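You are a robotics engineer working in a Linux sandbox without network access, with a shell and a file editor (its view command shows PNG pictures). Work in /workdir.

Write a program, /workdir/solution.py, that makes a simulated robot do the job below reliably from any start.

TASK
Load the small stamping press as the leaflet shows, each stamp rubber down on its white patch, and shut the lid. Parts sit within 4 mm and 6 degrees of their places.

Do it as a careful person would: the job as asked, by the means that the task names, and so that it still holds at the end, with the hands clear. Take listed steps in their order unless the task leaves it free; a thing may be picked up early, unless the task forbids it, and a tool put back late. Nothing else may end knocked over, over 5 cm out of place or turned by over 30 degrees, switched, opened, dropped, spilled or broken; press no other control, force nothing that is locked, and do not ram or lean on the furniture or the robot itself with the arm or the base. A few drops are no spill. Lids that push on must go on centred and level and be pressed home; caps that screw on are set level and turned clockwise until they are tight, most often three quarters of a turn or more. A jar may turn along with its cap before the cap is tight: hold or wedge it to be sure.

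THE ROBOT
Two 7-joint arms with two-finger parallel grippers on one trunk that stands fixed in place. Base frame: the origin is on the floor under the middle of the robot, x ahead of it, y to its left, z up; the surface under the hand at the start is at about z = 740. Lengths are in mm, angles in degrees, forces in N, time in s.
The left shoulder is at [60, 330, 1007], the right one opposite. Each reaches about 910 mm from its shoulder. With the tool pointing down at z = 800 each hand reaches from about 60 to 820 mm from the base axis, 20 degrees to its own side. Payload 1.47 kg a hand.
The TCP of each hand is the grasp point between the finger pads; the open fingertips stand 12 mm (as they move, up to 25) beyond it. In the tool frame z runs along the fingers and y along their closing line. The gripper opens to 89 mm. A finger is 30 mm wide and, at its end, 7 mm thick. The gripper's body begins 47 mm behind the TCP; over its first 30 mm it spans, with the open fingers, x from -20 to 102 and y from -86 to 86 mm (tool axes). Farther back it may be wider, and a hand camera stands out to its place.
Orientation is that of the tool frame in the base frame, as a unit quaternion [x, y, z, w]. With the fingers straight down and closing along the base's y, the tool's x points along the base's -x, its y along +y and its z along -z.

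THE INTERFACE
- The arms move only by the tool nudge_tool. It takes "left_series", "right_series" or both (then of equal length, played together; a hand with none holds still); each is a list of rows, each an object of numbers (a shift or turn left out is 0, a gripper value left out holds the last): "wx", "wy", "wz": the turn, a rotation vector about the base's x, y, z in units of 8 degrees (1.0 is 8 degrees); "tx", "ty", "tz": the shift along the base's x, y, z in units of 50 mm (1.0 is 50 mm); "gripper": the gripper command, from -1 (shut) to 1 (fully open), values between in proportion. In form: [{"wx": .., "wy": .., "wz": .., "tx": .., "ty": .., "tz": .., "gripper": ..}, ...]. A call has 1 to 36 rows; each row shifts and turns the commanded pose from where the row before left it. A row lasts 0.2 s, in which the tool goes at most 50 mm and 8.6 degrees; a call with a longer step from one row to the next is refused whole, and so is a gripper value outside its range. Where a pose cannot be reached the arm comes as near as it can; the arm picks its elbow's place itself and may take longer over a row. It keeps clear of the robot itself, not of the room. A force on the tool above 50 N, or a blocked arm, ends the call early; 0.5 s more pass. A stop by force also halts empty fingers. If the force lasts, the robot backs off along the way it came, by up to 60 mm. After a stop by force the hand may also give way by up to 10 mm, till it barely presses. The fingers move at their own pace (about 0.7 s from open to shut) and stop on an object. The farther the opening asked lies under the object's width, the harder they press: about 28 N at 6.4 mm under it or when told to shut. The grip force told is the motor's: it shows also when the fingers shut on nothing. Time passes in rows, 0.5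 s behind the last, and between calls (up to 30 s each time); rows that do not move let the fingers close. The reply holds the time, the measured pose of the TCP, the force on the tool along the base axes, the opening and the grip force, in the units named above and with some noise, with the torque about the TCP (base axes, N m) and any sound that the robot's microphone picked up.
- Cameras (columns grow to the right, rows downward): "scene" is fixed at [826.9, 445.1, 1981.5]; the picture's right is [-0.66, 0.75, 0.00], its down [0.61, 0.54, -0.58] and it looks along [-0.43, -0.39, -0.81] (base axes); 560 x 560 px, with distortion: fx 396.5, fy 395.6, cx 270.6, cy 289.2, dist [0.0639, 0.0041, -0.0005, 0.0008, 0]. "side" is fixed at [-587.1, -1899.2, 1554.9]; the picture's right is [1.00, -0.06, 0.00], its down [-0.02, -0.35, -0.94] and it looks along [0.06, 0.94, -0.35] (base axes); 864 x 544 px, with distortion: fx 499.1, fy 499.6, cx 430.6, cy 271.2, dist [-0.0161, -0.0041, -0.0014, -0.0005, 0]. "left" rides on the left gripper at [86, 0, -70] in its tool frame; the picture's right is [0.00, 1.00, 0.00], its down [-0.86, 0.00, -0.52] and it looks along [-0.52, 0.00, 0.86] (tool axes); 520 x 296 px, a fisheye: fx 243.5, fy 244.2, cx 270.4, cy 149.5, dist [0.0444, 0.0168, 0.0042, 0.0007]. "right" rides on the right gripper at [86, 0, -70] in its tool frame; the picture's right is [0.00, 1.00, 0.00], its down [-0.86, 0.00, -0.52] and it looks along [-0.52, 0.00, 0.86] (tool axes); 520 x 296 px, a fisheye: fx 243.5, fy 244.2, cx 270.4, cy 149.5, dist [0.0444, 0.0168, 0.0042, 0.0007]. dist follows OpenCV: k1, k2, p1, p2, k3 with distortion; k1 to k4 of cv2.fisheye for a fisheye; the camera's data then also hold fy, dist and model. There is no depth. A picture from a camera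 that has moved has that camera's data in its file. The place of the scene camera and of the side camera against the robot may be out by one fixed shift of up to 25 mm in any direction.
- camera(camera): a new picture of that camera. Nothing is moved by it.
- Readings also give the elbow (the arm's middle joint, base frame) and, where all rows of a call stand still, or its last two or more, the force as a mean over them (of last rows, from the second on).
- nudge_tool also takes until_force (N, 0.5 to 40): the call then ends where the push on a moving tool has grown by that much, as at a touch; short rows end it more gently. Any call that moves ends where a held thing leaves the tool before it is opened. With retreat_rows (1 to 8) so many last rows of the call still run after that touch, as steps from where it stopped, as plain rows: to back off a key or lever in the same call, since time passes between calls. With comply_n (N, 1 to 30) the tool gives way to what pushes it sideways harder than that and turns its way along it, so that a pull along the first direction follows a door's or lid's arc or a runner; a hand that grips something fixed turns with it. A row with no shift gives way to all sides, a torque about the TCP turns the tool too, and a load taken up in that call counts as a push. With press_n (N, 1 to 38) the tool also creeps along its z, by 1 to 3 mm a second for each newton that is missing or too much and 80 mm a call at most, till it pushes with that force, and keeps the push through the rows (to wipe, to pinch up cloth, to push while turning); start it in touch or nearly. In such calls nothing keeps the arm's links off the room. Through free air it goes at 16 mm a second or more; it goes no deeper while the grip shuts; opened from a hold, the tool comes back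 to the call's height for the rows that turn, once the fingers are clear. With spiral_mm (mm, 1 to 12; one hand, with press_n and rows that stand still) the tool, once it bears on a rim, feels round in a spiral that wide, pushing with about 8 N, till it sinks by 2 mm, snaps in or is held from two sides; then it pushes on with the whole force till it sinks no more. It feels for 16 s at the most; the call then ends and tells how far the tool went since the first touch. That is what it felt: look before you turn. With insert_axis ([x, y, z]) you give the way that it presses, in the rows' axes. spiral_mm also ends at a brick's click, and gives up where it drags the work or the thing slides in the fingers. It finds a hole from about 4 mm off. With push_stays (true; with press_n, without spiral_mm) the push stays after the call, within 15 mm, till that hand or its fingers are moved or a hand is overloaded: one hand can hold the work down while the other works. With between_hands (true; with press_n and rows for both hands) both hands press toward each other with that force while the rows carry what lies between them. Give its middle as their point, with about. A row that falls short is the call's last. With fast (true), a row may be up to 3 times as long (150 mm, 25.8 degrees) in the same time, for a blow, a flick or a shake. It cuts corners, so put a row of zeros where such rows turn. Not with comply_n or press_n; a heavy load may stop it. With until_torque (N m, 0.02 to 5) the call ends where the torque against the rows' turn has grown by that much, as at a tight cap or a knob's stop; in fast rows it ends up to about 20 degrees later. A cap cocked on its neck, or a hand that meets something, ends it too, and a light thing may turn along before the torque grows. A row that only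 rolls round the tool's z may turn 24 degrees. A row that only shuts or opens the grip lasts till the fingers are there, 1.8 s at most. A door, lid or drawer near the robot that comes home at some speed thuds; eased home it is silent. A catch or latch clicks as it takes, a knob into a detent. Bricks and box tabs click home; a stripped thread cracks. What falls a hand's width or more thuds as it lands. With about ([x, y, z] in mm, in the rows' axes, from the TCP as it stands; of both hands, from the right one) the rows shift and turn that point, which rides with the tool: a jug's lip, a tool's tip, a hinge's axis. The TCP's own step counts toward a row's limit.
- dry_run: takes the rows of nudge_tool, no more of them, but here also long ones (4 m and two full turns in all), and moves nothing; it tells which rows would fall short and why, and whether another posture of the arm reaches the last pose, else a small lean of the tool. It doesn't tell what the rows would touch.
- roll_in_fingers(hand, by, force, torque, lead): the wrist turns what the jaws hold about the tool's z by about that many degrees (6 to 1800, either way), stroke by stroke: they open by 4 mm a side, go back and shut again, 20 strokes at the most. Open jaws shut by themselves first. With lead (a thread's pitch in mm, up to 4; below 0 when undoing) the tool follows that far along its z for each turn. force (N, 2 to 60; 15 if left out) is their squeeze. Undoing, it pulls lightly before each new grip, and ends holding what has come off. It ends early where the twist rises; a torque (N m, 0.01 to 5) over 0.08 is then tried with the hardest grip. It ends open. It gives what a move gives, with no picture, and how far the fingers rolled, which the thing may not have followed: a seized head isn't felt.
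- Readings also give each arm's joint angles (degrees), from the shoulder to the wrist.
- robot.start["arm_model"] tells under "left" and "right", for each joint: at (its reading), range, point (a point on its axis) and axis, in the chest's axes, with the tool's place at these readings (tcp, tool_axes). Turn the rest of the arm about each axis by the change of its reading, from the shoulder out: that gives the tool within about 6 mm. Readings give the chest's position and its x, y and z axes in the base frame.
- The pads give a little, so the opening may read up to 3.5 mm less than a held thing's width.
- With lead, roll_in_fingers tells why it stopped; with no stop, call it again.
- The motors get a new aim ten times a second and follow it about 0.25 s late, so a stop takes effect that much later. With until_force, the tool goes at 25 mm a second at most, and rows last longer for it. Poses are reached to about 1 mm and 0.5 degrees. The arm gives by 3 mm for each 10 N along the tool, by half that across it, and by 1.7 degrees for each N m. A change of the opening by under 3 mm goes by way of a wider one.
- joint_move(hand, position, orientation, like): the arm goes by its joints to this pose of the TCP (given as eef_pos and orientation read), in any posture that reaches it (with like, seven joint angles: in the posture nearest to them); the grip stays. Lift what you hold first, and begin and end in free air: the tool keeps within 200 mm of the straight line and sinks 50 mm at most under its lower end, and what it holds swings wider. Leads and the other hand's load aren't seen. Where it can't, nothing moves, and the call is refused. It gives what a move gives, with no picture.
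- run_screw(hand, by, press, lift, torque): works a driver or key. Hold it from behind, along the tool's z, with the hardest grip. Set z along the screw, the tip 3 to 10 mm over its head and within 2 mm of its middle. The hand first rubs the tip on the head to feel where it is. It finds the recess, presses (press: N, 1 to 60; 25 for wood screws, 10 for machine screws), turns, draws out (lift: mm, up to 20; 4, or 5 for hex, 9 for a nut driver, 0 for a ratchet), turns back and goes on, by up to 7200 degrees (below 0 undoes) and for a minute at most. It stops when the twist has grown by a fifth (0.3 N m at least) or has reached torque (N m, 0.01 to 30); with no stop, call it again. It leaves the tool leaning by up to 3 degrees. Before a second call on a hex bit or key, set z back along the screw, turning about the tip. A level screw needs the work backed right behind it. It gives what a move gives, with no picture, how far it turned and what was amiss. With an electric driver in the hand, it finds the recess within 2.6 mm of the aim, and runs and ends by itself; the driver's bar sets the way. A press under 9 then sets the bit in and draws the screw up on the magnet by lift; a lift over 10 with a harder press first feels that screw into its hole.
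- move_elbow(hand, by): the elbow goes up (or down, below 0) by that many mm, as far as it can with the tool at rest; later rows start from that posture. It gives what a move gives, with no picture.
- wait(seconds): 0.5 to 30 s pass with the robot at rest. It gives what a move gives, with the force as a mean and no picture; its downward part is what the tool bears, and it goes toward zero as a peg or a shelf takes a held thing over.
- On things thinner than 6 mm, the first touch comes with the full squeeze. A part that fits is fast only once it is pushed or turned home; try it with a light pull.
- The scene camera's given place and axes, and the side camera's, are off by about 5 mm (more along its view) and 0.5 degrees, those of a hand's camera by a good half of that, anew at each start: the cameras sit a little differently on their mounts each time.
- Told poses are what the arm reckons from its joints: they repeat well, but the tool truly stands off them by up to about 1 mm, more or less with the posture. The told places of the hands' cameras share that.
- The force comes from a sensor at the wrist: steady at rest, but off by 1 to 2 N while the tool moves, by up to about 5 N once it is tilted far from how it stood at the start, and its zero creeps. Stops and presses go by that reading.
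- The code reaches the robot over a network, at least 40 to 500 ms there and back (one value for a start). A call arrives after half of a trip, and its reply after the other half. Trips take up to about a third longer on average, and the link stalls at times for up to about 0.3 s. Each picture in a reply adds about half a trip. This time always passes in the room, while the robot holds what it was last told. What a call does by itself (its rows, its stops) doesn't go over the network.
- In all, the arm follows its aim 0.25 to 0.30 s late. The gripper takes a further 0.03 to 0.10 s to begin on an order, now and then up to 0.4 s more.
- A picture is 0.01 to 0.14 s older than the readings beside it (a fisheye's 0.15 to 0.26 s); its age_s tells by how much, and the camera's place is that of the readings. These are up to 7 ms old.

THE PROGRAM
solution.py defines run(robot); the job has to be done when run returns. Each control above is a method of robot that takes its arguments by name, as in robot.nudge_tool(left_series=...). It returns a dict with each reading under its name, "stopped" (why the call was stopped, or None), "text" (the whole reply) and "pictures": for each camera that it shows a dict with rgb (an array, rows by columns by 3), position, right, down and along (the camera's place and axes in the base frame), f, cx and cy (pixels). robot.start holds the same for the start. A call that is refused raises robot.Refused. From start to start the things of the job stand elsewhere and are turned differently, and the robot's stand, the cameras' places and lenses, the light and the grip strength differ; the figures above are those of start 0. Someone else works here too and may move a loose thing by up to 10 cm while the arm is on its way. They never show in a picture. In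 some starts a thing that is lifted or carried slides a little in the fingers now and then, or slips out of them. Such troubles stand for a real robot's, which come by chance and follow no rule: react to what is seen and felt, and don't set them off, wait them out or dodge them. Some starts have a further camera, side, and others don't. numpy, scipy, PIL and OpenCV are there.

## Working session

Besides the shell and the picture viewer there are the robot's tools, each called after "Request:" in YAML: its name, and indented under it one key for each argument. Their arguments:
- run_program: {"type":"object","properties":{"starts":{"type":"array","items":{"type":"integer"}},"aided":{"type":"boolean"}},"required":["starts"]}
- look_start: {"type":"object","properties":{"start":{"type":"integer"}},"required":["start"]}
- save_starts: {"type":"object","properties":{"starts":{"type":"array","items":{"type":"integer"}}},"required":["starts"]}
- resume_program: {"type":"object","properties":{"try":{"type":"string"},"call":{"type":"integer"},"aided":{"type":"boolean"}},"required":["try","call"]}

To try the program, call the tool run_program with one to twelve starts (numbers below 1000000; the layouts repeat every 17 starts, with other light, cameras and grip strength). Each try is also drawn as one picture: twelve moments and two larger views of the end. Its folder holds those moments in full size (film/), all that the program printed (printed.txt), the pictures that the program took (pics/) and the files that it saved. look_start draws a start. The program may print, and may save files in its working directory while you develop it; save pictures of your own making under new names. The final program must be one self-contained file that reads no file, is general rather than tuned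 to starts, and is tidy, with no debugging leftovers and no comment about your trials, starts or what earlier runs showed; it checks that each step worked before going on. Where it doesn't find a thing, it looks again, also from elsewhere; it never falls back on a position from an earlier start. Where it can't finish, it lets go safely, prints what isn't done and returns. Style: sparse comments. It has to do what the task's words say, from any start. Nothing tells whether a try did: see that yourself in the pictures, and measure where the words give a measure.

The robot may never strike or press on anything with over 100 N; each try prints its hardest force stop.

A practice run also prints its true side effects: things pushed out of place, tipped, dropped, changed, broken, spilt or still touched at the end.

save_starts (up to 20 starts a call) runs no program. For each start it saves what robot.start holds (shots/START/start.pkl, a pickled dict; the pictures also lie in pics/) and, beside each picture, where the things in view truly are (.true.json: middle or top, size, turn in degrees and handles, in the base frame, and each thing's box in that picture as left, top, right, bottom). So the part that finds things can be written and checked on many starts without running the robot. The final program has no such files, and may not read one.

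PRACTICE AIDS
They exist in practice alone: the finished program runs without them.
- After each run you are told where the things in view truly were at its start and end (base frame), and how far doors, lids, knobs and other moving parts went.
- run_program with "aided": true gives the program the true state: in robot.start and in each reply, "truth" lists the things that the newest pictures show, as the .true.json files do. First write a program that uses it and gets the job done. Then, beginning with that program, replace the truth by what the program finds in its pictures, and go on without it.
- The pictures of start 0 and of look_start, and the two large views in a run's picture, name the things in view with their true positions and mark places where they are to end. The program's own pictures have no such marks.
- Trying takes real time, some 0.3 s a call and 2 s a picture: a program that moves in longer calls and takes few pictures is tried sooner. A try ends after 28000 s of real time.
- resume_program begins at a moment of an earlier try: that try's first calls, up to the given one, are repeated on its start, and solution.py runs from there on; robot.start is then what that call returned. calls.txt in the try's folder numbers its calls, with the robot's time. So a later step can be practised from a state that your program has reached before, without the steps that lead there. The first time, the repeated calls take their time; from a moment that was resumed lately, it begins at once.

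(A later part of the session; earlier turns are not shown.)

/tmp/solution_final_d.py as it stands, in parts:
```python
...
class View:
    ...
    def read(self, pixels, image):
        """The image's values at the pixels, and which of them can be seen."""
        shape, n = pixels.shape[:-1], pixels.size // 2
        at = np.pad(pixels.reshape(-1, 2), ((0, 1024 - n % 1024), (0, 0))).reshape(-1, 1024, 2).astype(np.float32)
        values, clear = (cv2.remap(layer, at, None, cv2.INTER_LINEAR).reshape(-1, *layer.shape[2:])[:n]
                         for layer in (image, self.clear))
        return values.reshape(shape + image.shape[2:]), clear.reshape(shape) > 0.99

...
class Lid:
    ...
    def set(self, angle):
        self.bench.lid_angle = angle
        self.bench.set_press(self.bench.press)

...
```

```bash
cd /workdir && cat dev/p3.py
```

```text
# ---------------------------------------------------------------- the bench and the press

def camera_pose(eye, yaw, pitch):
    """The tool pose whose camera stands at the eye and looks down, toward yaw; pitch turns it further down."""
    R = rot(Z, yaw) @ rot(Y, pitch) @ DOWN
    return Pose(np.asarray(eye, float) - R @ CAMERA_AT, R)


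def outward(arm, point, lean):
    """A turn that leans a hand over the point back toward its shoulder."""
    return rot(rot(Z, heading(point - arm.chain.shoulder)) @ Y, -lean)


def overlooks(arm, point, turn, height):
    away = heading(point - arm.chain.shoulder)
    eye = np.r_[point[:2], RIM + height] - rot(Z, away + turn) @ X * 0.3 * height
    return [camera_pose(eye + Z * rise - rot(Z, away) @ X * back, away + turn, 10)
            for rise in (0, 55) for back in (0, 40, 80, 120, 160)]


class Bench:
    """The two arms and what is known of the things around them."""

    def __init__(self, robot):
        state, self.room = dict(robot.start), {}
        self.left, self.right = (Arm(robot, side, state, self.room) for side in ("left", "right"))
        self.left.other, self.right.other = self.right, self.left
        self.press, self.card, self.lid_angle = None, None, OPEN
        self.overview, self.placed = [], {}

    def arms_for(self, point):
        """The free arms, the handier one first."""
        return sorted((arm for arm in (self.left, self.right) if not arm.busy),
                      key=lambda arm: np.linalg.norm(point - arm.chain.shoulder) + 150 * arm.parked)

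    def survey(self):
        views = [self.left.look(), self.right.look()]
        for view in views:
            view.arm.gain = measure_cast(view)
        self.room.update(wall=find_wall(views), leaflet=find_leaflet(views))
        self.room["holder"] = Box(Pose.flat(500, -400, 820), (400, 300, 80))
        try:
            self.left.park()
        except Trouble:
            self.right.park()
        for x, y, yaw in ((600, -170, -90), (600, -370, -90), (600, -600, 90), (580, 150, 90), (560, 400, -90)):
            arm = self.left if y > 0 else self.right
            if arm.reach(*(camera_pose((x - back, y, 1110 - y / 20), yaw, 12) for back in (0, 40, 80))):
                self.overview.append(arm.look())
        views += self.overview
        self.room["leaflet"] = find_leaflet(views)
        if self.room["leaflet"] is None:
            raise Trouble("the leaflet is not to be seen")
        self.set_press(find_press(views))
        self.calibrate(self.left)
        self.calibrate(self.right)
        self.room["tray"] = find_tray([view for view in views if view.arm is self.left])

    def set_press(self, pose):
        if pose is None:
            raise Trouble("the press is not to be seen")
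        before, self.press = self.press, Pose.flat(*pose.p[:2], 0, pose.yaw)
        for part in self.placed.values():
            part.pose = self.press @ before.inv @ part.pose
        self.room["press"] = Box(self.press @ Pose.flat(5, 0, 745), (97, 116, 20))
        self.room["lid"] = self.lid_boxes(self.lid_angle)[0]

    def lid_frame(self, angle):
        return self.press @ Pose(HINGE, rot(Y, angle))

    def lid_boxes(self, angle):
        """The lid's plate and its tab."""
        frame = self.lid_frame(angle)
        return Box(frame @ Pose.flat(-93, 0, 2), (94, 115, 2.5)), Box(frame @ Pose.flat(*TAB), TAB_HALF)

    def calibrate(self, arm):
        """Finds how the hand's camera sits from pictures of the press taken all round."""
        for _ in range(3):
            views = [arm.look() for turn, height in ((55, 200), (140, 270), (220, 200), (305, 270))
                     if arm.reach(*overlooks(arm, self.press.p, turn, height))]
            pose, arm.mount = find_press(views), np.zeros(6)
            if pose is not None and len(views) > 2:
                pose, share = fit_marks(views, Pose.flat(*pose.p[:2], 0, pose.yaw), press_marks,
                                        (20, 20, 0, 0, 0, 5), (12, 8, 4, 2, 2), calibrate=True)
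                self.set_press(pose)
                if share > 0.8:
                    return
        raise Trouble(f"the {arm.side} camera gets no steady view of the press")

    def print_marks(self, view, card, reach):
        """The stamps that are in their places and the white patches that are still free."""
        found = []
        for place in PLACES:
            part = self.placed.get(place)
            if place.kind is not MAGNET:
                where = (self.press @ self.card).inv @ part.pose if part else place.pose
                marks = place.kind.marks if part else place.kind.patch_marks
                found += [(where @ points, *rest) for points, *rest in marks(view, card @ where, reach)]
        return found

    def all_marks(self, view, press, reach):
        inside = self.print_marks(view, press @ self.card, reach) if self.card else []
        return press_marks(view, press, reach) + [(self.card @ points, *rest) for points, *rest in inside]

    def track_press(self, view, by_card=True):
        """Updates the press's pose and the camera's height from one picture; tells whether it could."""
        for fresh, marks in itertools.product((False, True), [self.all_marks] * by_card + [press_marks]):
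            pose = find_press([view]) if fresh else self.press
            if pose is not None:
                pose, share = fit_marks([view], Pose.flat(*pose.p[:2], 0, pose.yaw), marks,
                                        (10, 10, 1.5, 0, 0, 4), (10, 6, 3, 2) if fresh else (6, 3, 2))
                TRACE("track", view.arm, fresh, share, *self.press.gap(pose))
                if share > (0.7 if fresh else 0.45 + 0.05 * self.press.gap(pose)[0]):
                    view.told += -Z * pose.p[2]
                    self.set_press(pose)
                    return True
        return False

    def look_over(self, point, turn, height):
        for arm in self.arms_for(point):
            if arm.reach(*overlooks(arm, point, turn, height)):
                return arm.look()
        return None

    def press_views(self, by_card=True):
        for turn, height in ((180, 220), (100, 200), (260, 240), (140, 340), (20, 300), (220, 180), (60, 180)):
            view = self.look_over(self.press.p, turn, height)
            if view is not None and self.track_press(view, by_card):
                yield view

    def see_press(self):
        for view in self.press_views():
            return view
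        raise Trouble("the press is not to be seen")

    def see_card(self):
        """Measures the card in the press by its white patches and its stamps. Returns the view."""
        for view in self.press_views(by_card=False):
            for shift in sorted(itertools.product(range(-20, 61, 10), repeat=2), key=np.linalg.norm):
                pose, share = fit_marks([view], self.press @ (CORNERED + vec(*shift, 0)), self.print_marks,
                                        (10, 10, 0, 0, 0, 6), (10, 6, 3, 2))
                if share > 0.55:
                    self.card = self.press.inv @ pose
                    TRACE("see card", view.arm, self.card.p - CORNERED.p, self.card.yaw, share)
                    return view
        raise Trouble("the card's print is not to be seen in the press")

    def rest_finger(self, point, height, opening=0):
        """Sets the fingertips down on a point in the press frame. Returns the arm and the height that it felt."""
        point = self.press @ vec(*point[:2], height)
        for sideways, lean, arm, turn in itertools.product((0, 90), (0, 20, 35, 50), self.arms_for(point), (180, 0)):
            R = outward(arm, point, lean) @ rot(Z, heading(point - arm.chain.shoulder) + turn + sideways) @ DOWN
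            tool = Pose(point - R @ lowest_corner(R, opening), R)
            plan = arm.plan([tool + Z * 40, tool], opening)
            if plan and plan[0] < 3:
                arm.grip(opening)
                arm.travel(tool + Z * 40, plan[1])
                if not arm.follow(tool + Z * 12, speed=20, guard=2):
                    arm.touch(-Z * 18, speed=5)
                return arm, height + arm.pose.p[2] - tool.p[2]
        raise Trouble("the fingertips find no way there")

    def feel(self, point, height):
        arm, felt = self.rest_finger(point, height)
        arm.follow(arm.aim + Z * 40)
        TRACE("feel", arm, point, felt - height)
        return felt - height

    def slide(self, point, height, shift, turn=0.0, opening=0):
        """Draws what lies there along under the fingertips."""
        arm, _ = self.rest_finger(point, height, opening)
        tip, R = lowest_corner(arm.aim.R, opening), rot(Z, turn) @ arm.aim.R
        arm.wipe(Pose(arm.aim @ tip + self.press.R @ shift - R @ tip, R), 4.5)
        TRACE("slide", arm, shift, arm.force)
        arm.follow(arm.aim + Z * 40)

    def corner_card(self, within=1.2):
        """A card on the rim is first drawn to the middle, and one that lies askew is straightened on one wall."""
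        for attempt in range(8):
            view, card = self.see_card(), self.card
            distance, turn = card.gap(CORNERED)
            TRACE("card", self.right, card.p, card.yaw)
            if distance < within + 0.2 * attempt and abs(turn) < 1 + 0.1 * attempt:
                return view
            on_rim = not self.placed and (np.abs(Box(card, CARD.half).corners()[:, :2]) > WELL + 2.5).any()
            shift = -card.p if on_rim else np.minimum(CORNERED.p - card.p, -0.3) * (1, abs(turn) < 2.5, 0)
            beyond = 4 if on_rim else 6 + min(abs(turn), 8)
            self.slide(card.p, CARD_TOP, shift + unit(shift) * beyond, turn, 50)
        raise Trouble("the card does not stay in the corner")


# ---------------------------------------------------------------- the sheets

ENTRY, ROLL = vec(20, 14, 0), 6.0


class Sheets:
    def __init__(self, bench):
        self.bench, self.arm, self.room = bench, bench.right, bench.room
        self.standing, self.holder = [PAD, GRID, CARD], Pose.flat(600, -320, SLOT, 90)
        for sheet in self.standing:
            if self.spot([view for view in bench.overview if view.arm is self.arm], sheet):
                break

    def load(self, sheet):
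        """A sheet that slips and is not back in its holder is looked for on the press."""
        pose = self.see(sheet)
        if pose is None:
            raise Trouble(f"{sheet.name} is not to be seen in its holder")
        for attempt in range(4):
            box = self.room.pop(sheet)
            try:
                self.lay(sheet, *self.take(sheet, pose))
                break
            except Miss:
                TRACE("miss", self.arm, str(sys.exc_info()[1]))
                if attempt == 3:
                    raise
            self.room[sheet] = box
            pose = self.see(sheet)
            if pose is None:
                del self.room[sheet]
                break
        self.standing.remove(sheet)
        if sheet is CARD:
            self.bench.corner_card()
        else:
            self.seat(sheet)

    def spot(self, views, sheet):
        """One sheet tells where the holder and the other sheets stand."""
        pose = find_sheet(views, sheet, views[1].camera().p) if len(views) > 2 else None
        if pose is not None:
            front = pose.R[:, 2] * np.sign(pose.R[1, 2])
            self.holder = Pose.flat(*(pose.p - front * sheet.slot)[:2], SLOT, heading(front))
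            self.room["holder"] = Box(self.holder + Z * 10, (58, 108, 17))
            for other in self.standing:
                middle = self.holder @ Pose.flat(other.slot, 0, other.half[0])
                self.room[other] = Box(middle, np.add(other.half[::-1], 2))
        return pose

    def see(self, sheet):
        """Looks at the sheet's upper edge from the front, from above and from behind."""
        asides = [(0, 250), (80, 230), (-80, 230), (160, 250), (-160, 250), (0, 210)]
        aside, height = 0, 190
        for _ in range(10):
            top, front = self.holder @ vec(sheet.slot + aside, 0, 2 * sheet.half[0]), self.holder.R[:, 0]
            views = [self.arm.look() for ahead in (0.55, 0.0, -0.45)
                     if self.arm.reach(*(camera_pose(top + (front * ahead + Z) * (height - back / 4) - X * back,
                                                     heading(-front * sense), 20 - 36 * ahead * sense)
                                         for sense in (1, -1) for back in (0, 40, 80, 120)))]
            pose = self.spot(views, sheet)
            if pose is not None and np.linalg.norm((pose.p - top)[:2]) < 25:
                return pose
            if pose is None and not asides:
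                break
            aside, height = asides.pop(0) if pose is None else (0, 190)
        return None

    def leaning(self, sheet, turn, angle, offset, roll=0.0):
        """The sheet with its lowest corner that far from a corner of the well, raised by the angle about its foot."""
        corner = Pose(np.r_[-WELL, sheet.rest] + offset, rot(X, roll) @ rot(Y, -angle))
        return self.bench.press @ Pose.flat(0, 0, 0, turn) @ corner @ Pose.flat(*sheet.half)

    def ladder(self, sheet, turn, lean, grip, offset):
        """Tool poses that let the sheet's upper edge down on the lower one of the opened fingers."""
        first = self.leaning(sheet, turn, lean, offset)
        up, across = first.R[:, 0], first.R[:, 2]
        above = (sheet.rest + 2 if sheet is CARD else RIM + 2 if turn else LID_TOP + 1) + 7 * cos(lean) + 8 * sin(lean)
        last = np.degrees(np.arcsin((above - sheet.rest) / (2 * sheet.half[0])))
        poses = []
        for share in np.linspace(0, 1, 6):
            angle = lean - 10 + share * (last - lean + 10)
            edge = self.leaning(sheet, turn, angle, offset) @ (sheet.half[0], grip.p[1], -sheet.half[2])
            poses.append(Pose(edge + up * (tip_reach(50) - 24 + 16 * share) + across * 25, (first @ grip).R))
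        away = poses[-1] + unit(up * (1, 1, 0)) * 16
        return poses + [away, away + Z * 40]

    def plan(self, sheet, pose):
        """Where the reach is short, the sheet is held off its middle or drawn nearer along its slot as it rises."""
        options, nearer = [], pose.R[:, 1] * -np.sign(pose.R[0, 1])
        rise = max([2 * other.half[0] for other in self.standing if other is not sheet] + [45]) + 20
        for aside, back in itertools.product((0, 25, -25, 50, -50), (0, 90)):
            for sense in (1, -1):
                grip = Pose(vec(sheet.half[0] + tip_reach(0) - 26, aside, 0), np.c_[sense * Y, -sense * Z, -X])
                take = [pose @ grip + shift for shift in (Z * 45, 0, Z * 45, Z * rise + nearer * back)]
                taking = self.arm.plan(take, 24)
                for turn, lean in itertools.product((0,) if sheet is CARD else (0, 180), (50, 60, 70, 78, 86)):
                    lay = [self.leaning(sheet, turn, lean, ENTRY + Z * 60, ROLL) @ grip,
                           self.leaning(sheet, turn, lean, 0) @ grip]
                    laying = taking and self.arm.plan(lay + self.ladder(sheet, turn, lean, grip, 0), 50)
                    if laying:
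                        cost = taking[0] + laying[0] + turn / 60 + (lean - 50) / 10 + 2 * (lean > 80)
                        options.append((cost, grip, take, taking[1], turn, lean, laying[1]))
            if options:
                return min(options, key=lambda option: option[0])[1:]
        raise Trouble(f"{sheet.name} cannot be brought to the press")

    def take(self, sheet, pose):
        """Draws the sheet out of its holder and brings it over the press."""
        arm = self.arm
        grip, (above, on, *out), take_q, turn, lean, lay_q = self.plan(sheet, pose)
        arm.grip(24)
        arm.travel(above, take_q)
        arm.trim(above)
        stop = arm.follow(on, speed=25, guard=3)
        if not stop:
            arm.trim(on)
            arm.grip(0)
        TRACE("pinch", arm, stop)
        if stop or arm.opening < sheet.half[2] or arm.follow(on + Z * 30, speed=25, guard=10):
            arm.grip(24)
            arm.follow(above + Z * 20, speed=25)
            raise Miss(f"the fingers got no hold of {sheet.name}")
        arm.follow(*out, speed=100)
        arm.loaded = arm.opening > sheet.half[2]
        TRACE("out", arm)
        if arm.loaded:
            load = [np.r_[grip.inv @ (vec(x, y, 0) * sheet.half), 10]
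                    for x in np.linspace(-1, 1, 5) for y in np.linspace(-1, 1, 7)]
            arm.travel(self.leaning(sheet, turn, lean, ENTRY + Z * 60, ROLL) @ grip, lay_q, load)
            self.bench.track_press(arm.look())
            TRACE("hover", arm)
        self.hold_check(sheet)
        return grip, turn, lean

    def hold_check(self, sheet):
        if self.arm.opening <= sheet.half[2]:
            self.arm.loaded = False
            self.arm.let_go()
            raise Miss(f"{sheet.name} slipped from the fingers")

    def lay(self, sheet, grip, turn, lean):
        """Feels for the well's side, floor and end with the sheet's foot, then lets it down.
        A thin sheet may give way in the fingers unfelt; the picture's measures hold then."""
        def tool(shift=0.0, roll=0.0):
            return self.leaning(sheet, turn, lean, offset + Z * shift, roll) @ grip

        arm, well = self.arm, self.bench.press.R @ rot(Z, turn)
        offset = ENTRY + Z * (RIM - 7 - sheet.rest)
        arm.follow(tool(28, ROLL), speed=60)
        arm.trim(tool(28, ROLL))
        self.hold_check(sheet)
        calm = arm.force
        if arm.follow(tool(0, ROLL), speed=8, guard=2):
            grip += X * (arm.pose.p[2] - tool(-offset[2], ROLL).p[2]) / sin(lean)
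            TRACE("slid", arm, grip.p)
            arm.follow(tool(0, ROLL), speed=10)
        self.hold_check(sheet)
        side = arm.touch(well @ -Y * 2 * ENTRY[1], speed=3, force=1.5)
        TRACE("side", arm, side)
        offset[1] -= 0 if side is None else side - 1.2
        arm.follow(tool(), speed=8, guard=4)
        for _ in range(3):
            pushed = (arm.force - calm) @ well[:, 1]
            TRACE("pushed", arm, pushed)
            if abs(pushed) > 1:
                offset[1] += 0.7 * np.sign(pushed)
                arm.follow(tool(), speed=10)
        depth = arm.touch(-Z * (offset[2] + 10), speed=4, force=3)
        self.hold_check(sheet)
        TRACE("floor", arm, depth and depth - offset[2])
        offset[2] -= (offset[2] if depth is None else depth) - 1.5
        arm.follow(tool(), speed=10)
        run = arm.touch(well @ -X * 23, speed=3, force=1.5)
        offset -= (23 if run is None else run - 0.5, 0, 1)
        arm.follow(tool(), speed=10)
        arm.grip(50)
        arm.loaded = False
        *rungs, away, up = self.ladder(sheet, turn, lean, grip, offset * (0, 1, 0))
        if not arm.follow(*rungs, speed=25, guard=4):
            arm.touch(well @ -X * (2 + 2 * sheet.half[2]), speed=3, force=1.5)
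            TRACE("ladder", arm, run)
            arm.follow(away, up, speed=25, guard=4)
        TRACE("ladder", arm)
        arm.let_go()

    def square_up(self, sheet):
        """Draws a sheet that lies on the rim over the well. Tells whether it saw one."""
        views = [self.bench.look_over(self.bench.press.p, turn, 250) for turn in (180, 100, 260)]
        pose = find_fallen([view for view in views if view], sheet, self.bench.press)
        TRACE("fallen", self.arm, pose and (pose.p, pose.yaw, pose.R[2]))
        if pose is not None:
            point = pose.p * (0.5, 0.5, 1)
            self.bench.slide(point, point[2] + sheet.half[2], (pose.inv @ point - point) * (1, 1, 0), -pose.yaw, 50)
        return pose is not None

    def seat(self, sheet):
        """Works the sheet down into the well, by sight and by feel in turn."""
        top = sheet.rest + 2 * sheet.half[2]
        for attempt in range(10):
            view = self.bench.see_press()
            dark, seen = view.sample(self.bench.press @ plane((0, 0), WELL - 15, 4, top), 1 - lit_grey(view))
            proud = self.bench.feel(vec(0, 0), top)
            if proud < -3.3 if sheet is PAD else dark[seen].mean() > 0.5:
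                raise Trouble(f"{sheet.name} is not in the well")
            if proud < 2.5:
                return
            if proud < 0.7 * (RIM - sheet.rest) or attempt % 2 or not self.square_up(sheet):
                high = max((X, -X, Y, -Y), key=lambda side: self.bench.feel(side[:2] * (WELL - 25), top))
                self.bench.slide(high[:2] * (WELL - 25), top, -20 * high)
        raise Trouble(f"{sheet.name} does not lie flat in the well")
```

```bash
cd /workdir && grep -n "def find_fallen" -B45 -A60 dev/p2.py; cat dev/t_fallen.py; cat dev/x_seat.py
```

```text
212-
213-
214-def upper_edges(views, near, height, length):
215-    """Straight edges of that length that the views agree on at that height, as poses with z across the edge."""
216-    step, half, found = 2.0, 150, []
217-    maps = [np.dstack(view.sample(plane(near, (half * step,) * 2, step, height), view.logs)).astype(np.float32)
218-            for view in views]
219-    for yaw in range(-51, 52, 3):
220-        kernel = np.r_[np.full(12, -0.5 / 24), np.full(int(length / step), step / length), np.full(12, -0.5 / 24)]
221-        score = cv2.GaussianBlur(cv2.filter2D(agreed_steps(maps, yaw), -1, kernel[None]), (0, 0), 1)
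222-        for row, column in np.argwhere((score > 0.35) & (score == cv2.dilate(score, np.ones((11, 41))))):
223-            R = rot(Z, yaw)
224-            middle = np.r_[near[:2], height] + R @ vec(column - half, row - half, 0) * step
225-            found.append((score[row, column], Pose(middle, R @ np.c_[Z, X, Y])))
226-    return sorted(found, key=lambda f: -f[0])[:60]
227-
228-
229-def find_sheet(views, sheet, near):
230-    """Needs views of both its sides."""
231-    half = np.array(sheet.half, float)
232-    strip = plane((half[0] - 18, 0), (8, half[1] - 10), 4, 0)
233-    looks = [(view, sheet.face(view), sheet.back(view)) for view in views]
234-
235-    def likeness(pose):
236-        shares = {1: [0], -1: [0]}
237-        for view, face, back in looks:
238-            sight = unit(view.camera().p - pose @ (X * half[0])) @ pose.R[:, 2]
239-            values, seen = view.sample(pose @ strip, face if sight > 0 else back)
240-            if abs(sight) > 0.12 and seen.mean() > 0.4:
241-                shares[np.sign(sight)].append(values[seen].mean())
242-        return min(1.0, 2.5 * max(shares[1]), 2.5 * max(shares[-1])) * (max(shares[1]) + max(shares[-1]) + 2) / 4
243-
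244-    def marks(view, pose, reach):
245-        edges = outline(half, pose.inv @ view.camera().p, 5)
246-        return [find_edges(view, pose, edges[edges[:, 0, 0] > half[0] - 55], view.rgb, reach, 10)]
247-
248-    poses = [(score, edge @ Pose(-X * half[0], rot(X, flip)))
249-             for score, edge in upper_edges(views, near, SLOT + 2 * half[0], 2 * half[1]) for flip in (0, 180)]
250-    score, pose = max(((score * likeness(pose), pose) for score, pose in poses), key=lambda f: f[0], default=(0, None))
251-    if score < 0.3:
252-        return None
253-    pose, share = fit_marks(views, pose, marks, (1, 10, 10, 4, 0.5, 0.5), (8, 4, 2, 2))
254-    return pose if share > 0.55 else None
255-
256-
257:def find_fallen(views, sheet, press):
258-    """A sheet that lies on the press over the well's middle, in the press's frame."""
259-    def marks(view, pose, reach):
260-        return [find_edges(view, pose, edges, view.rgb, reach, 6)]
261-
262-    step, half, found = 2.0, 130, []
263-    edges = outline((*sheet.half[:2], 0), 100 * Z, 5, sheet.half[2] * Z)
264-    points = press @ plane((0, 0), (half * step,) * 2, step, RIM)
265-    maps = [np.dstack(view.sample(points, view.logs)).astype(np.float32) for view in views]
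266-    for yaw in range(-48, 49, 3):
267-        score = 0
268-        for axis in (0, 1):
269-            kernel = np.zeros([int(2 * sheet.half[i] / step) + 1 for i in (1 - axis, axis)], np.float32)
270-            kernel[[0, -1]] = 0.25 / kernel.shape[1]
271-            agreed = cv2.filter2D(agreed_steps(maps, yaw + 90 * axis, 3), -1, kernel)
272-            score = score + np.rot90(agreed, -axis)
273-        for row, column in np.argwhere((score > 0.35) & (score == cv2.dilate(score, np.ones((11, 11))))):
274-            middle = vec(column - half, row - half, 0) * step
275-            if (np.abs(middle) < sheet.half).all():
276-                found.append((score[row, column], press @ Pose.flat(0, 0, RIM, yaw) @ Pose.flat(*middle)))
277-    fits = [fit_marks(views, pose, marks, (10, 10, 6, 5, 5, 4), (8, 4, 2, 2))
278-            for _, pose in sorted(found, key=lambda f: -f[0])[:8]]
279-    pose, share = max(fits, key=lambda fit: fit[1], default=(None, 0))
280-    return press.inv @ pose if share > 0.5 else None
exec(open('/workdir/dev/h.py').read())
for run,ts,sheet in (('101_start542',(152,166),PAD),('101_start540',(278,291),GRID),('098_start526',(163,178),PAD),('099_start531',(167,182),PAD)):
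    d=f'/workdir/runs/{run}'; arms,views,T=replay(d); L=pickle.load(open(d+'/log.pkl','rb'))['log']
    vs=[v for v,e in zip(views,L) if ts[0]<e['t']<ts[1]]
    p=find_fallen(vs,sheet,vs[0].press); print(run,len(vs),p and (p.p.round(1),round(p.yaw,1)))

def _run(robot):
    b=Bench(robot); TRACE('start',b)
    for arm in (b.left,b.right): arm.gain=measure_cast(arm.look())
    b.set_press(Pose.flat(579,-95,0,160)@Pose.flat(-3.5,0))
    s=Sheets.__new__(Sheets); s.bench,s.arm,s.room=b,b.right,b.room
    try: s.seat(PAD); print('seated')
    except Trouble as e: print('TROUBLE',e)
```

```bash
cd /workdir && ls runs | tail -30; grep -E "sits|see card|refit" runs/106_start1127/trace.txt | tail -90; cat dev/j2.py
```

```text
101_start544
102_start545
102_start546
102_start547
102_start548
102_start549
102_start550
102_start551
102_start552
102_start553
102_start554
102_start555
102_start556
103_start552
104_start552
105_start1123
105_start1124
105_start1125
105_start1126
105_start1127
105_start1128
105_start1129
105_start1130
105_start1131
105_start1132
105_start1133
105_start1134
106_start1127
107_start1127
108_start1127
316 see card [-0.3  0.3 -0. ] 0.10 1.00  r o88.9
352 refit a magnet 1.0 1.0 0.07  l o20.5
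382 refit a magnet 1.0 1.1 -0.30  l o16.7
382 sits a magnet 2.7 0.31 0.00 -1.8  |teal m [-45.5  71.  753. ] y-180 t0
398 refit a magnet 1.0 2.0 0.14  r o20.9
422 refit a magnet 1.0 0.85 0.46  l o44.9
467 refit a magnet 0.89 1.6 0.80  r o20.9
494 refit a magnet 1.0 1.9 -0.47  r o16.7
494 sits a magnet 2.7 0.56 0.00 -1.3  |teal m [  8.5  71.  753. ] y-180 t0
504 refit a magnet 1.0 0.39 -0.26  r o20.9
542 refit a magnet 1.0 1.8 -0.30  r o21.1
568 refit a magnet 0.97 1.3 -0.51  r o16.7
568 sits a magnet 1.6 0.50 0.00 -0.96  |teal m [ 45.5  27.  753. ] y-90 t0
585 refit a magnet 1.0 1.2 0.00  l o48.8
625 refit a magnet 1.0 1.3 -0.00  l o48.8
670 refit a magnet 0.00 0.00 0.00  r o20.9
725 refit a magnet 1.0 2.5 -0.18  l o21.1
756 refit a magnet 1.0 3.6 0.03  l o16.7
756 sits a magnet 4.2 0.10 -0.00 -1.7  |teal m [ 46.5 -59.  753. ] y90 t1
765 sits a magnet 4.4 0.13 -1.8 -1.5 
782 refit a magnet 0.89 2.4 0.66  r o20.9
804 see card [-0.3  0.1 -0. ] 0.16 1.00  r o88.9
804 refit a magnet 1.0 0.40 0.25  r o88.9
804 sits a magnet 2.6 0.12 0.00 -1.7 
804 refit a magnet 1.0 0.43 0.35  r o88.9
804 sits a magnet 3.0 0.28 0.00 -1.4 
804 refit a magnet 1.0 1.8 0.13  r o88.9
804 sits a magnet 0.48 0.43 0.00 -0.05 
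842 refit a magnet 1.0 0.15 0.02  r o20.9
870 refit a magnet 0.89 0.21 0.27  r o17.2
870 sits a magnet 2.2 0.37 -0.00 -1.00  |teal m [ 45.5 -66.  753. ] y90 t0
874 see card [-0.3  0.2 -0. ] 0.14 1.00  r o88.9
874 refit a magnet 1.0 0.04 -0.01  r o88.9
874 sits a magnet 2.6 0.12 0.00 -1.7 
874 refit a magnet 1.0 0.05 -0.00  r o88.9
874 sits a magnet 3.0 0.26 0.00 -1.4 
881 sits a magnet 2.5 0.10 -0.74 -1.3 
881 refit a magnet 1.0 0.64 -0.15  r o88.9
881 sits a magnet 0.86 0.56 0.00 0.55 
889 sits a magnet 1.1 0.08 -0.25 -1.0 
889 refit a magnet 1.0 0.94 -0.24  r o88.9
889 sits a magnet 3.1 0.13 -0.00 -1.3 
895 sits a magnet 3.3 0.37 0.17 -1.2 
911 refit the star stamp 1.0 1.6 -0.47  l o38.1
974 refit the star stamp 1.0 1.5 0.26  l o38.1
1002 refit the star stamp 1.0 1.1 -0.35  l o33.7
1002 sits the star stamp 1.1 0.36 0.00 0  |star r [ 12.5 -12.  754. ] y-180 t180
1014 refit the butterfly stamp 1.0 0.67 0.00  l o34.8
1056 refit the butterfly stamp 1.0 1.7 0.28  r o34.8
1087 refit the butterfly stamp 1.0 2.5 -0.75  r o30.8
1087 sits the butterfly stamp 2.6 0.86 0.00 0  |butter [ 12.5  36.  754. ] y165 t180
1093 sits the butterfly stamp 2.4 0.67 1.3 0 
1118 refit the daisy stamp 1.0 2.8 -0.20  l o48.8
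1147 refit the daisy stamp 0.96 1.3 -0.53  l o44.9
1147 sits the daisy stamp 1.6 0.73 0.00 0  |daisy  [-41.5  23.  754. ] y-180 t180
1160 refit the greeting stamp 0.98 0.49 -0.01  l o26.8
1187 refit the greeting stamp 0.99 0.74 -0.48  l o22.9
1187 sits the greeting stamp 0.62 0.59 0.00 0  |greeti [-14.5 -76.  754. ] y-180 t180
1199 refit the leaf stamp 0.96 1.5 0.52  l o27.9
1229 refit the leaf stamp 0.94 0.34 0.18  l o24.4
1229 sits the leaf stamp 0.18 0.31 -0.00 0 
1240 refit the heart stamp 1.0 0.64 -0.18  l o34.3
1271 refit the heart stamp 1.0 0.40 0.20  l o29.9
1271 sits the heart stamp 0.62 0.33 -0.00 0 
1277 see card [-0.1  0.5  0. ] 0.40 0.91  l o88.4
1277 refit a magnet 1.0 0.64 -0.05  l o88.4
1277 sits a magnet 2.5 0.42 0.00 -1.7 
1277 refit a magnet 1.0 0.65 -0.22  l o88.4
1277 sits a magnet 3.1 0.57 -0.74 -1.3 
1284 sits a magnet 2.8 0.55 -0.61 -0.43 
1284 refit a magnet 1.0 0.89 -0.35  l o88.4
1284 sits a magnet 0.62 0.68 -0.25 -0.01 
1284 refit a magnet 1.0 1.7 -0.33  l o88.4
1284 sits a magnet 2.6 0.36 0.17 0.49 
1284 refit the star stamp 1.0 1.0 -0.28  l o88.4
1284 sits the star stamp 2.2 0.89 0.00 0 
1284 refit the butterfly stamp 0.72 1.4 -0.27  l o88.4
1284 sits the butterfly stamp 1.9 1.2 1.3 0 
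1284 refit the daisy stamp 0.98 1.3 -0.32  l o88.4
1284 sits the daisy stamp 2.1 1.3 0.00 0 
1284 refit the greeting stamp 0.92 1.4 -0.03  l o88.4
1284 sits the greeting stamp 1.6 0.87 0.00 0 
1284 refit the leaf stamp 0.85 1.7 -0.97  l o88.4
1284 sits the leaf stamp 1.8 1.1 -0.00 0 
1284 refit the heart stamp 1.0 1.3 -0.61  l o88.4
1284 sits the heart stamp 1.1 0.67 -0.00 0 
"""rows: start; press; daisy; butterfly; star; leaf; heart; greeting; 4 magnets; card; grid; pad  (x y yaw each)"""
import sys; sys.path.insert(0,'dev'); from judge import *
N=['small stamping press','daisy','butterfly','star','leaf','heart','greeting']+['teal']*4+['lilac','grid','foam']; Zs=[749]+[754]*6+[753]*4+[750,749,746]
for l in sys.stdin:
    f=l.strip().split(';')
    if len(f)>2: print(f[0],judge('; '.join(f'{n} middle [{v.split()[0]}, {v.split()[1]}, {z}], turned {v.split()[2]}' for n,z,v in zip(N,Zs,f[1:]))))
```

```bash
cd /workdir && cat > /tmp/rev.py <<'E'
import glob,re,sys
for d in sorted(glob.glob('runs/*/trace.txt')):
    n=int(d.split('/')[1][:3])
    if n<80: continue
    L=open(d).read().splitlines()
    kinds=set(); first=None
    for i,l in enumerate(L):
        m=re.match(r'\d+ sits the (\w+) stamp',l)
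        if m: kinds.add(m.group(1))
        if len(kinds)==6 and 'see card' in l and first is None: first=i
    if first is None: continue
    tail=L[first:]
    puts=[l for l in tail if re.match(r'\d+ put',l)]
    mags=[(float(m.group(1)),float(m.group(4))) for l in tail if (m:=re.match(r'\d+ sits a magnet (\S+) (\S+) (\S+) (\S+)',l))]
    print(d.split('/')[1],len(puts),'max mag %.1f ov %.1f'%(max(m[0] for m in mags),max(m[1] for m in mags)) if mags else '',L[-1][:110] if puts else '')
E
python3 /tmp/rev.py | awk '$2>0 || $5>3.4 || $7>1.3'; python3 /tmp/rev.py | wc -l
```

```text
081_start293 21 max mag 6.0 ov 6.0 END fo0.9 gr1.5 li0.7 te3.6 te5.7 te2.8 te2.6 st1.8 bu3.3 da3.2 gr3.3 le2.6 he2.7 lid[178.0]
49
```

```bash
cd /workdir && cat dev/x3.py; cat dev/h.py; sed -n 700,790p runs/105_start1127/calls.txt | cut -c1-150
```

```text
import pickle, traceback, sys
OUT=open('trace.txt','w')
def say(*a): print(*a,file=OUT,flush=True)
LOG=[]; WATCH=['']; B=[None]; SEEN={}; EV=[]
_look=Arm.look
def look(self):
    v=_look(self); b=B[0]
    LOG.append(dict(tag=traceback.extract_stack(limit=3)[1].name,t=self.state['t'],side=self.side,pic=self.state['pictures'][self.side],tool=(v.tool.p,v.tool.R),opening=v.opening,truth=self.state.get('truth'),extra=(self.mount.copy(),self.gain.copy()),press=b.press and (b.press.p,b.press.R),card=b.card and (b.card.p,b.card.R)))
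    return v
Arm.look=look
_call=Arm._call
def call(self,control,**a):
    try: r=_call(self,control,**a)
    except self.robot.Refused as e:
        say('REFUSED',control,str(e)[:150]); raise
    for w in ('heard','leant'):
        for l in r['text'].split('\n'):
            if w in l: say(f"{self.state['t']:.0f} NOTE",control,l[:100])
    if r['stopped'] and 'until_force' not in a: say(f"{self.state['t']:.0f} STOP",control,r['stopped'][:120])
    return r
Arm._call=call
np.set_printoptions(suppress=True,precision=1,linewidth=200)
def fmt(x):
    if isinstance(x,(float,np.floating)): return f'{x:.2f}' if abs(x)<1 else f'{x:.1f}'
    if isinstance(x,str): return x[:50]
    if isinstance(x,tuple): return ' '.join(fmt(y) for y in x)
    return str(x)
def TRACE(tag,arm,*a):
    if tag=='start': B[0]=arm; return
    st=B[0].left.state; out=''
    if arm: out=f" {arm.side[0]} o{arm.opening}"
    if tag in ('pinch','out','hover','side','floor','ladder','card','slide','held','put','lost','sits','swing') and st.get('truth'):
        pr=[t for t in st['truth'] if 'stamping press' in t['name']]
        P=Pose.flat(*pr[0]['centre'][:2],0,pr[0]['yaw'])@Pose.flat(-3.5,0) if pr else B[0].press
        for t in st['truth']:
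            if 'size' not in t: continue
            key=(t['name'],tuple(t['centre']))
            if key not in SEEN and len(SEEN) and 'board' not in t['name']:
                if tag in('held','hover','out','pinch','put') and arm and 'press' not in t['name']: out+=f" |{t['name'][:6]} hand{arm.pose.inv@vec(*t['centre'])} y{wrap(t['yaw']-arm.pose.yaw,180):.0f} t{t['tilt']}"
                else: out+=f" |{t['name'][:6]} {P.inv@vec(*t['centre'])} y{wrap(t['yaw']-P.yaw):.0f} t{t['tilt']}"
        for t in st['truth']: SEEN[(t['name'],tuple(t['centre']))]=1
    if tag in ('miss','lost','slid'): EV.append(f"{st['t']:.0f}{tag}")
    say(f"{st['t']:.0f} {tag}",*[fmt(x) for x in a],out)
_run=run
def judge(robot):
    T={}
    for e in LOG[-1:]+[dict(truth=robot.camera(camera='scene').get('truth'))]:
        T={}
        for t in e['truth'] or []: 'size' in t and T.setdefault((t['name'],tuple(t['centre'])),t)
        lid=[t['now'] for t in e['truth'] or [] if 'now' in t]
    T=list(T.values()); pr=[t for t in T if 'stamping press' in t['name']]
    if not pr: return ''
    P=Pose.flat(*pr[0]['centre'][:2],0,B[0].press.yaw)@Pose.flat(-3.5,0); out=[]
    for n,goal,sym,tl in [('foam',Pose.flat(0,0,746),180,None),('grid',Pose.flat(0,0,749),180,0),('lilac',CORNERED+Z*750,360,0)]+[('teal' if pl.kind is MAGNET else pl.kind.name.split()[1],CORNERED@pl.pose@Pose.flat(0,1.53*(pl.kind is STAR),0,180),180 if pl.kind is MAGNET else 360,0 if pl.kind is MAGNET else 180) for pl in PLACES]:
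        g=P@goal; c=[t for t in T if n in t['name']]
        if not c: out.append(n[:2]+'?'); continue
        t=min(c,key=lambda t:np.linalg.norm(g.p-t['centre'])); d=np.linalg.norm(g.p-t['centre']); a=wrap(t['yaw']-g.yaw,sym)
        out.append(f"{n[:2]}{d:.1f}"+(f"/y{a:.0f}" if abs(a)>2 else '')+(f"/t{t['tilt']}" if tl is not None and abs(t['tilt']-tl)>1 else ''))
    return ' '.join(out)+f' lid{lid}'
def run(robot):
    try: _run(robot)
    finally:
        pickle.dump(dict(log=LOG,truth=robot.start.get('truth') or []),open('log.pkl','wb'))
        b=B[0]; r=judge(robot) if robot.start.get('truth') and b.press else ''
        print(r,' '.join(EV[:12])); say('END',r)
import sys,pickle,glob,time,types
sys.path.insert(0,'/workdir/dev')
from ut import save,grid,gam
import os
PARTS=[f for f in ('p1','p2a','p2','p2c','p2d','p2e','p3','p3b','p3c') if os.path.exists(f'/workdir/dev/{f}.py')]
exec(compile(''.join(open(f'/workdir/dev/{f}.py').read() for f in PARTS),'/tmp/all.py','exec'))
open('/tmp/all.py','w').write(''.join(open(f'/workdir/dev/{f}.py').read() for f in PARTS))
def TRACE(*a): pass
np.set_printoptions(suppress=True,precision=2,linewidth=200)
def loadrun(d):
    D=pickle.load(open(d+'/log.pkl','rb'))
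    arms={s:types.SimpleNamespace(side=s,mount=np.zeros(6),gain=np.ones(3)) for s in ('left','right')}
    views=[]
    for e in D['log']:
        v=View(e['pic'],arms[e['side']],Pose(*e['tool']),e['opening']); v.tag=e['tag']; v.extra=e.get('extra'); v.truth=e['truth']; views.append(v)
    T={}
    for t in list(D['truth'])+[t for e in D['log'] for t in (e['truth'] or [])]: T.setdefault((t['name'],tuple(t['centre'])),t)
    return arms,views,list(T.values())
def named(T,n): return [t for t in T if n in t['name']]
def true_press(T):
    pr=named(T,'stamping press')[0]; return Pose.flat(*pr['centre'][:2],0,pr['yaw'])@Pose.flat(-3.5,0)
RUNS=[d for d in sorted(glob.glob('/workdir/runs/01[01]_start*')) if os.path.exists(d+'/log.pkl') and os.path.getsize(d+'/log.pkl')>1e6]
def u8(x): return np.clip(x,0,255).astype(np.uint8)
def starts(d,arms):
    out=[]
    for s in ('left','right'):
        import json
        p=json.load(open(f'{d}/pics/000_{s}.json')); p['rgb']=cv2.imread(f'{d}/pics/000_{s}.png')[...,::-1]
        R=np.array([p['right'],p['down'],p['along']]).T@np.array([[0,1,0],[-0.8556,0,-0.5176],[-0.5176,0,0.8556]])
        v=View(p,arms[s],Pose(np.array(p['position'])-R@CAMERA_AT,R),88.8); v.tag='start'; out.append(v); arms[s].gain=measure_cast(v)
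    return out
def calibrated(d):
    arms,views,T=loadrun(d); S=starts(d,arms)
    c=find_press(S+[v for v in views if v.tag=='survey'][:2]); P={}
    for s in ('right','left'):
        P[s],q=fit_marks([v for v in views if v.tag in('press','survey') and v.arm.side==s],c,press_marks,(20,20,0,0,0,5),(12,8,4,2,2),True)
    return arms,views,T,S,P
NAMED=dict(star=STAR,butterfly=BUTTERFLY,daisy=DAISY,greeting=GREETING,leaf=LEAF,heart=HEART)
def tilt(p): return np.degrees(np.arccos(np.clip(p.R[2,2],-1,1)))
def overlay(v,items,c,half=60,s=3):
    u=v.project(c); x,y=int(u[0])-half,int(u[1])-half
    M=np.array([[s,0,-x*s],[0,s,-y*s]],float); im=cv2.warpAffine(gam(u8(v.rgb),.8),M,(2*half*s,2*half*s),flags=cv2.INTER_CUBIC)
    for pts in items:
        for q in v.project(pts): cv2.circle(im,(int(round((q[0]-x)*s)),int(round((q[1]-y)*s))),1,(255,0,0),-1)
    return im
def replay(d):
    arms,views,T=loadrun(d); D=pickle.load(open(d+'/log.pkl','rb'))['log']
    for v,e in zip(views,D):
        v.t=e['t']; v.press=e['press'] and Pose(*e['press']); v.card=e['card'] and Pose(*e['card']); v.arm.mount,v.arm.gain=e['extra']
    return arms,views,T
700 1052.7 s nudge_tool
701 1056.4 s nudge_tool
702 1057.5 s nudge_tool
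703 1058.9 s nudge_tool
704 1060.1 s nudge_tool
705 1061.2 s wait
706 1061.3 s camera
707 1064.8 s joint_move
708 1066.0 s nudge_tool
709 1067.1 s wait
710 1067.3 s camera
711 1069.8 s joint_move
712 1070.9 s wait
713 1071.0 s camera
714 1072.4 s nudge_tool
715 1073.5 s wait
716 1073.5 s camera
717 1075.2 s joint_move
718 1076.3 s wait
719 1076.4 s camera
720 1077.8 s nudge_tool
721 1078.9 s wait
722 1079.0 s camera
723 1082.2 s joint_move
724 1083.3 s wait
725 1083.4 s camera
726 1084.9 s nudge_tool
727 1085.9 s wait
728 1086.0 s camera
729 1088.9 s joint_move
730 1090.0 s wait
731 1090.1 s camera
732 1091.4 s nudge_tool
733 1092.5 s wait
734 1092.6 s camera
735 1097.6 s joint_move
736 1098.6 s wait
737 1098.7 s camera
738 1100.0 s nudge_tool
739 1101.1 s wait
740 1101.2 s camera
741 1103.2 s joint_move
742 1104.3 s wait
743 1104.4 s camera
744 1105.8 s nudge_tool
745 1106.9 s wait
746 1107.0 s camera
747 1109.1 s nudge_tool
748 1112.0 s joint_move
749 1113.1 s wait
750 1113.2 s camera
751 1114.5 s nudge_tool
752 1116.1 s nudge_tool
753 1120.1 s nudge_tool
754 1120.9 s nudge_tool
755 1122.0 s nudge_tool
756 1123.3 s nudge_tool
757 1124.3 s nudge_tool
758 1125.3 s nudge_tool
759 1126.2 s nudge_tool
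760 1127.0 s nudge_tool
761 1127.8 s nudge_tool
762 1129.6 s nudge_tool
763 1132.8 s nudge_tool
764 1134.2 s nudge_tool
765 1135.6 s nudge_tool
766 1136.7 s nudge_tool
767 1137.7 s wait
768 1137.8 s camera
769 1140.9 s joint_move
770 1142.0 s wait
771 1142.1 s camera
772 1143.5 s nudge_tool
773 1144.6 s wait
774 1144.6 s camera
775 1146.7 s joint_move
776 1147.8 s wait
777 1147.9 s camera
778 1149.2 s nudge_tool
779 1150.2 s wait
780 1150.4 s camera
781 1152.0 s nudge_tool
782 1154.2 s joint_move
783 1155.3 s wait
784 1155.4 s camera
785 1156.8 s nudge_tool
786 1158.4 s nudge_tool
787 1161.9 s nudge_tool
788 1162.8 s nudge_tool
789 1163.8 s nudge_tool
790 1165.0 s nudge_tool
```

```bash
cd /workdir && ls runs/105_start1127/pics | grep png | awk -F_ '{printf "%s_%s ", $1, substr($2,1,1)}' | cut -c1-1500; echo; cat runs/105_start1127/pics/765_left.json; grep -n "class View" -A75 dev/p2a.py dev/p1.py | cut -d- -f3- | head -110
```

```text
000_l 000_r 000_s 000_s 001_l 002_r 007_r 010_r 014_r 019_l 023_l 027_l 030_l 035_l 039_l 045_r 050_r 054_r 057_r 061_r 065_r 068_r 071_r 085_r 1002_r 1005_r 1008_r 1011_r 1014_r 1018_r 1021_r 1025_r 1042_r 1045_r 1050_r 1074_r 1077_r 107_r 1080_r 1083_r 1086_r 1089_r 1092_r 1096_r 1107_r 1121_r 1124_r 1127_r 1130_r 1133_r 1137_r 1160_r 1163_r 1166_r 1170_r 117_r 1183_r 1194_r 1197_r 1200_r 1204_r 1213_r 121_r 1226_r 1229_r 1232_r 1235_r 1238_r 1242_r 124_r 1258_r 1261_r 1264_r 1268_r 1286_r 1289_r 1292_r 1295_r 1298_r 1302_r 1322_r 1325_r 1328_r 1332_r 1352_r 1355_r 1358_r 1361_r 1364_r 1367_r 1370_r 1374_r 138_r 1391_r 1394_r 1397_r 1401_r 1404_r 1407_r 1411_r 1429_r 1433_r 1436_r 1439_r 1442_r 1445_r 1448_r 1451_r 1454_r 1457_r 1460_r 1463_r 1466_r 1469_r 1472_r 1476_r 1479_r 1482_r 1485_r 1488_r 1492_r 1511_r 1514_r 1518_r 1539_r 1542_r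 1545_r 1548_r 1552_r 1555_r 1558_r 1563_r 1572_r 1585_r 1589_r 158_r 1592_r 1595_r 1598_r 1602_r 1625_r 1629_r 1632_r 1642_r 1645_r 1648_r 1652_r 1663_r 1676_r 1679_r 1682_r 1686_r 168_r 1696_r 1709_r 1712_r 1715_r 1719_r 171_r 1728_r 1741_r 1744_r 1747_r 174_r 1751_r 1760_r 1773_r 1776_r 1779_r 1783_r 1799_r 1802_r 1805_r 1809_r 1830_r 1833_r 1836_r 1839_r 1842_r 1846_r 1866_r 1869_r 1872_r 1875_r 1878_r 187_r 1882_r 1900_r 1903_r 1907_r 1911_r 1930_r 1933_r 1936_r 1940_r 1961_r 1965_r 1968_r 1971_r 1974_r 1977_r 1980_r 1983_r 1986_r 1989_r 1992_r 1995_r 1998_r 2001_r 2004_r 2007_r 2012_r 2026_r 2029_r 2034_r 2054_r 2057_r 2061_r 2084_r 2

{"position": [734.0, -103.4, 978.3], "right": [-0.5418, -0.8405, -0.0041], "down": [-0.7862, 0.5051, 0.3562], "along": [-0.2973, 0.1962, -0.9345], "f": 243.5, "cx": 270.4, "cy": 149.5, "fy": 244.2, "dist": [0.0444, 0.0168, 0.0042, 0.0007], "model": "fisheye", "age_s": 0.165}dev/p1.py:437:class View:
    """One picture of a hand camera, placed with the arm's measured camera mount."""

    def __init__(self, picture, arm, tool, opening):
        self.rgb = np.ascontiguousarray(picture["rgb"]).astype(np.float32)
        self.arm, self.tool, self.opening = arm, tool, opening
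        axes = np.array([picture["right"], picture["down"], picture["along"]], float).T
        self.told = Pose(tool @ CAMERA_AT, Rotation.from_matrix(axes).as_matrix())
        self.focal = vec(picture["f"], picture.get("fy", picture["f"]))
        self.centre = vec(picture["cx"], picture["cy"])
        self.dist = np.array(picture["dist"], float)

    def camera(self, mount=None):
        mount = self.arm.mount if mount is None else mount
        return self.told @ Pose(mount[:3], rot(mount[3:], 1))

    def project(self, points, mount=None):
        q = self.camera(mount).inv @ points
        r = np.hypot(q[..., 0], q[..., 1]) + 1e-9
        t = np.minimum(np.arctan2(r, q[..., 2]), 1.5)
        return q[..., :2] * (t * np.polyval(np.r_[self.dist[::-1], 1], t * t) / r)[..., None] * self.focal + self.centre
```

```bash
cd /workdir && cat runs/107_start1127/printed.txt runs/108_start1127/printed.txt; grep -n "^def locate" -A50 dev/p2*.py | cut -d- -f3-; grep -n "^def fit_marks" -A50 dev/p2*.py | cut -d- -f3-
```

```text
P [678.0, -73.0, 749.0] -90.0
foam [-0.5  0.   0. ] 0 t 0; grid [-0.5  0.   0. ] 0 t 0; lila [-0.5  1.   0. ] 0 t 0; teal [-1.5  2.  -0.3] 1 t 1; teal [-1.5  2.  -0.3] 0 t 0; teal [ 0.5 -0.  -0.3] 0 t 0; teal [ 1.5  2.  -0.3] 0 t 0; star [-216.8   80.8   -2.3] 0 t 180; butt [-278.9   29.7   -2.3] 15 t 180; dais [-291.7   42.6   -2.3] 0 t 180; gree [-201.7   76.3   -2.3] 0 t 180; leaf [-286.3   33.9   -2.3] -20 t 180; hear [-272.6   33.3   -2.3] 0 t 180; P [678.0, -73.0, 749.0] -90.0
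grid [-0.5  0.   0. ] 0 t 0; lila [0.5 1.  0. ] 0 t 0; teal [-1.5  2.  -0.3] 1 t 1; teal [-1.5  2.  -0.3] 0 t 0; teal [ 0.5 -0.  -0.3] 0 t 0; teal [ 1.5  2.  -0.3] 0 t 0; star [ 0.2  1.8 -0.3] 0 t 180; butt [ 1.1  0.7 -0.3] 0 t 180; dais [-0.7  1.6 -0.3] 1 t 180; gree [ 0.3  1.3 -0.3] 0 t 180; leaf [ 1.7 -0.1 -0.3] 1 t 180; hear [-1.6  1.3 -0.3] -4 t 180; dev/p2c.py:205:def locate(views, kind, guess, radius):
    """The part's full pose from two close views, or None."""
    pairs = []
    for (s, a), (t, b) in itertools.product(*(kind.spot(view, guess.p, radius, True)[:4] for view in views)):
        top, gap = crossing(views, [a.p + 4 * Z, b.p + 4 * Z])
        if gap < 7 and TABLE - 6 < top[2] < TABLE + 40 and abs(wrap(a.yaw - b.yaw, min(kind.symmetry, 180))) < 25:
            pairs.append((s + t - np.linalg.norm(top - guess.p) / 100, Pose(top - 4 * Z, (a if s > t else b).R)))
    for _, pose in sorted(pairs, key=lambda f: -f[0])[:3]:
        starts = [pose @ Pose(np.zeros(3), rot(Z, turn)) for turn in ((0, 180) if kind is GREETING else (0,))]
        starts += [pose @ Pose(vec(0, np.sign(roll) * 1.5, -2), rot(X, roll)) for roll in kind.rolls if roll]
        freedom = 5, 5, 6, {MAGNET: 1, GREETING: 2.5}.get(kind, 10), 12, 10
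        fits = [fit_marks(views, start, kind.marks, freedom, (8, 4, 2, 2)) for start in starts]
        pose, share = max(fits, key=lambda f: f[1] - kind.doubt(views, f[0]))
        if share > kind.least_fit:
            return kind.like(pose, guess), share
    return None
dev/p2.py:97:def fit_marks(views, pose, marks, freedom, reaches, calibrate=False):
    """Moves the pose until the marks found in the views meet their points. `marks(view, pose, reach)` gives
    results as of find_edges. Returns the pose and the share of the visible marks that agree with it."""
    arm, start, change = views[0].arm, pose, np.zeros(6)
    spread = np.r_[np.maximum(freedom, 1e-3), [2, 2, 3.5, 0.3, 0.3, 0.3] if calibrate else []]
    for reach in reaches:
        found = [(view, *result) for view in views for result in marks(view, pose, reach)]

        def misses(x):
            moved, mount = nudged(start, x), x[6:] if calibrate else None
            return np.concatenate([((view.project(moved @ points, mount) - pixels) * normals).sum(1)
                                   for view, points, pixels, normals, _ in found])

        def residuals(scaled):
            miss = misses(scaled * spread) / max(0.5, reach / 4)
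            return np.r_[np.sign(miss) * np.sqrt(np.log1p(miss ** 2)), scaled]

        x = np.r_[change, arm.mount if calibrate else []]
        x = least_squares(residuals, x / spread, max_nfev=12).x * spread
        change, pose = x[:6], nudged(start, x)
        if calibrate:
            arm.mount = x[6:]
    return pose, (np.abs(misses(x)) < 1.2).sum() / max(12, sum(f[-1] for f in found))


# ---------------------------------------------------------------- finding the press

FRAME, WELL, RIM, FLOOR = vec(91, 115), vec(75, 99), 758.0, 744.0
DOT = vec(-83, -107, RIM)


def spot_dot(view, pose, reach):
    patch = pose @ plane(DOT, (7 + reach, 7 + reach), 0.5, RIM)
    weight, seen = view.sample(patch, red(view))
    if not seen.all() or not 25 < weight.sum() / 4 < 160:
        return np.zeros((0, 3)), np.zeros((0, 2)), np.zeros((0, 2)), 0
    middle = view.project((patch * weight[..., None]).sum((0, 1)) / weight.sum())
    return np.tile(DOT, (12, 1)), np.tile(middle, (12, 1)), np.tile(np.eye(2), (6, 1)), 12


def press_marks(view, pose, reach):
    eye = pose.inv @ view.camera().p
    outer = outline((*FRAME, 8.5), eye, 8, Z * (RIM - 8.5))
    outer = outer[outer[:, 0, 0] < FRAME[0] - 1]
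    if reach > 4:
        return [find_edges(view, pose, outer, grey(view), reach, 0.3), spot_dot(view, pose, reach)]
    inner, well = [np.zeros((0, 3, 3))], np.r_[WELL, 0]
    for side in (X, -X, Y, -Y):
        if (side * well - eye) @ side > 0.25 * (eye[2] - RIM):
            middle, run = side * well + Z * RIM, np.cross(Z, side) * well
            inner.append(line(middle - run, middle + run, -side, 8))
```

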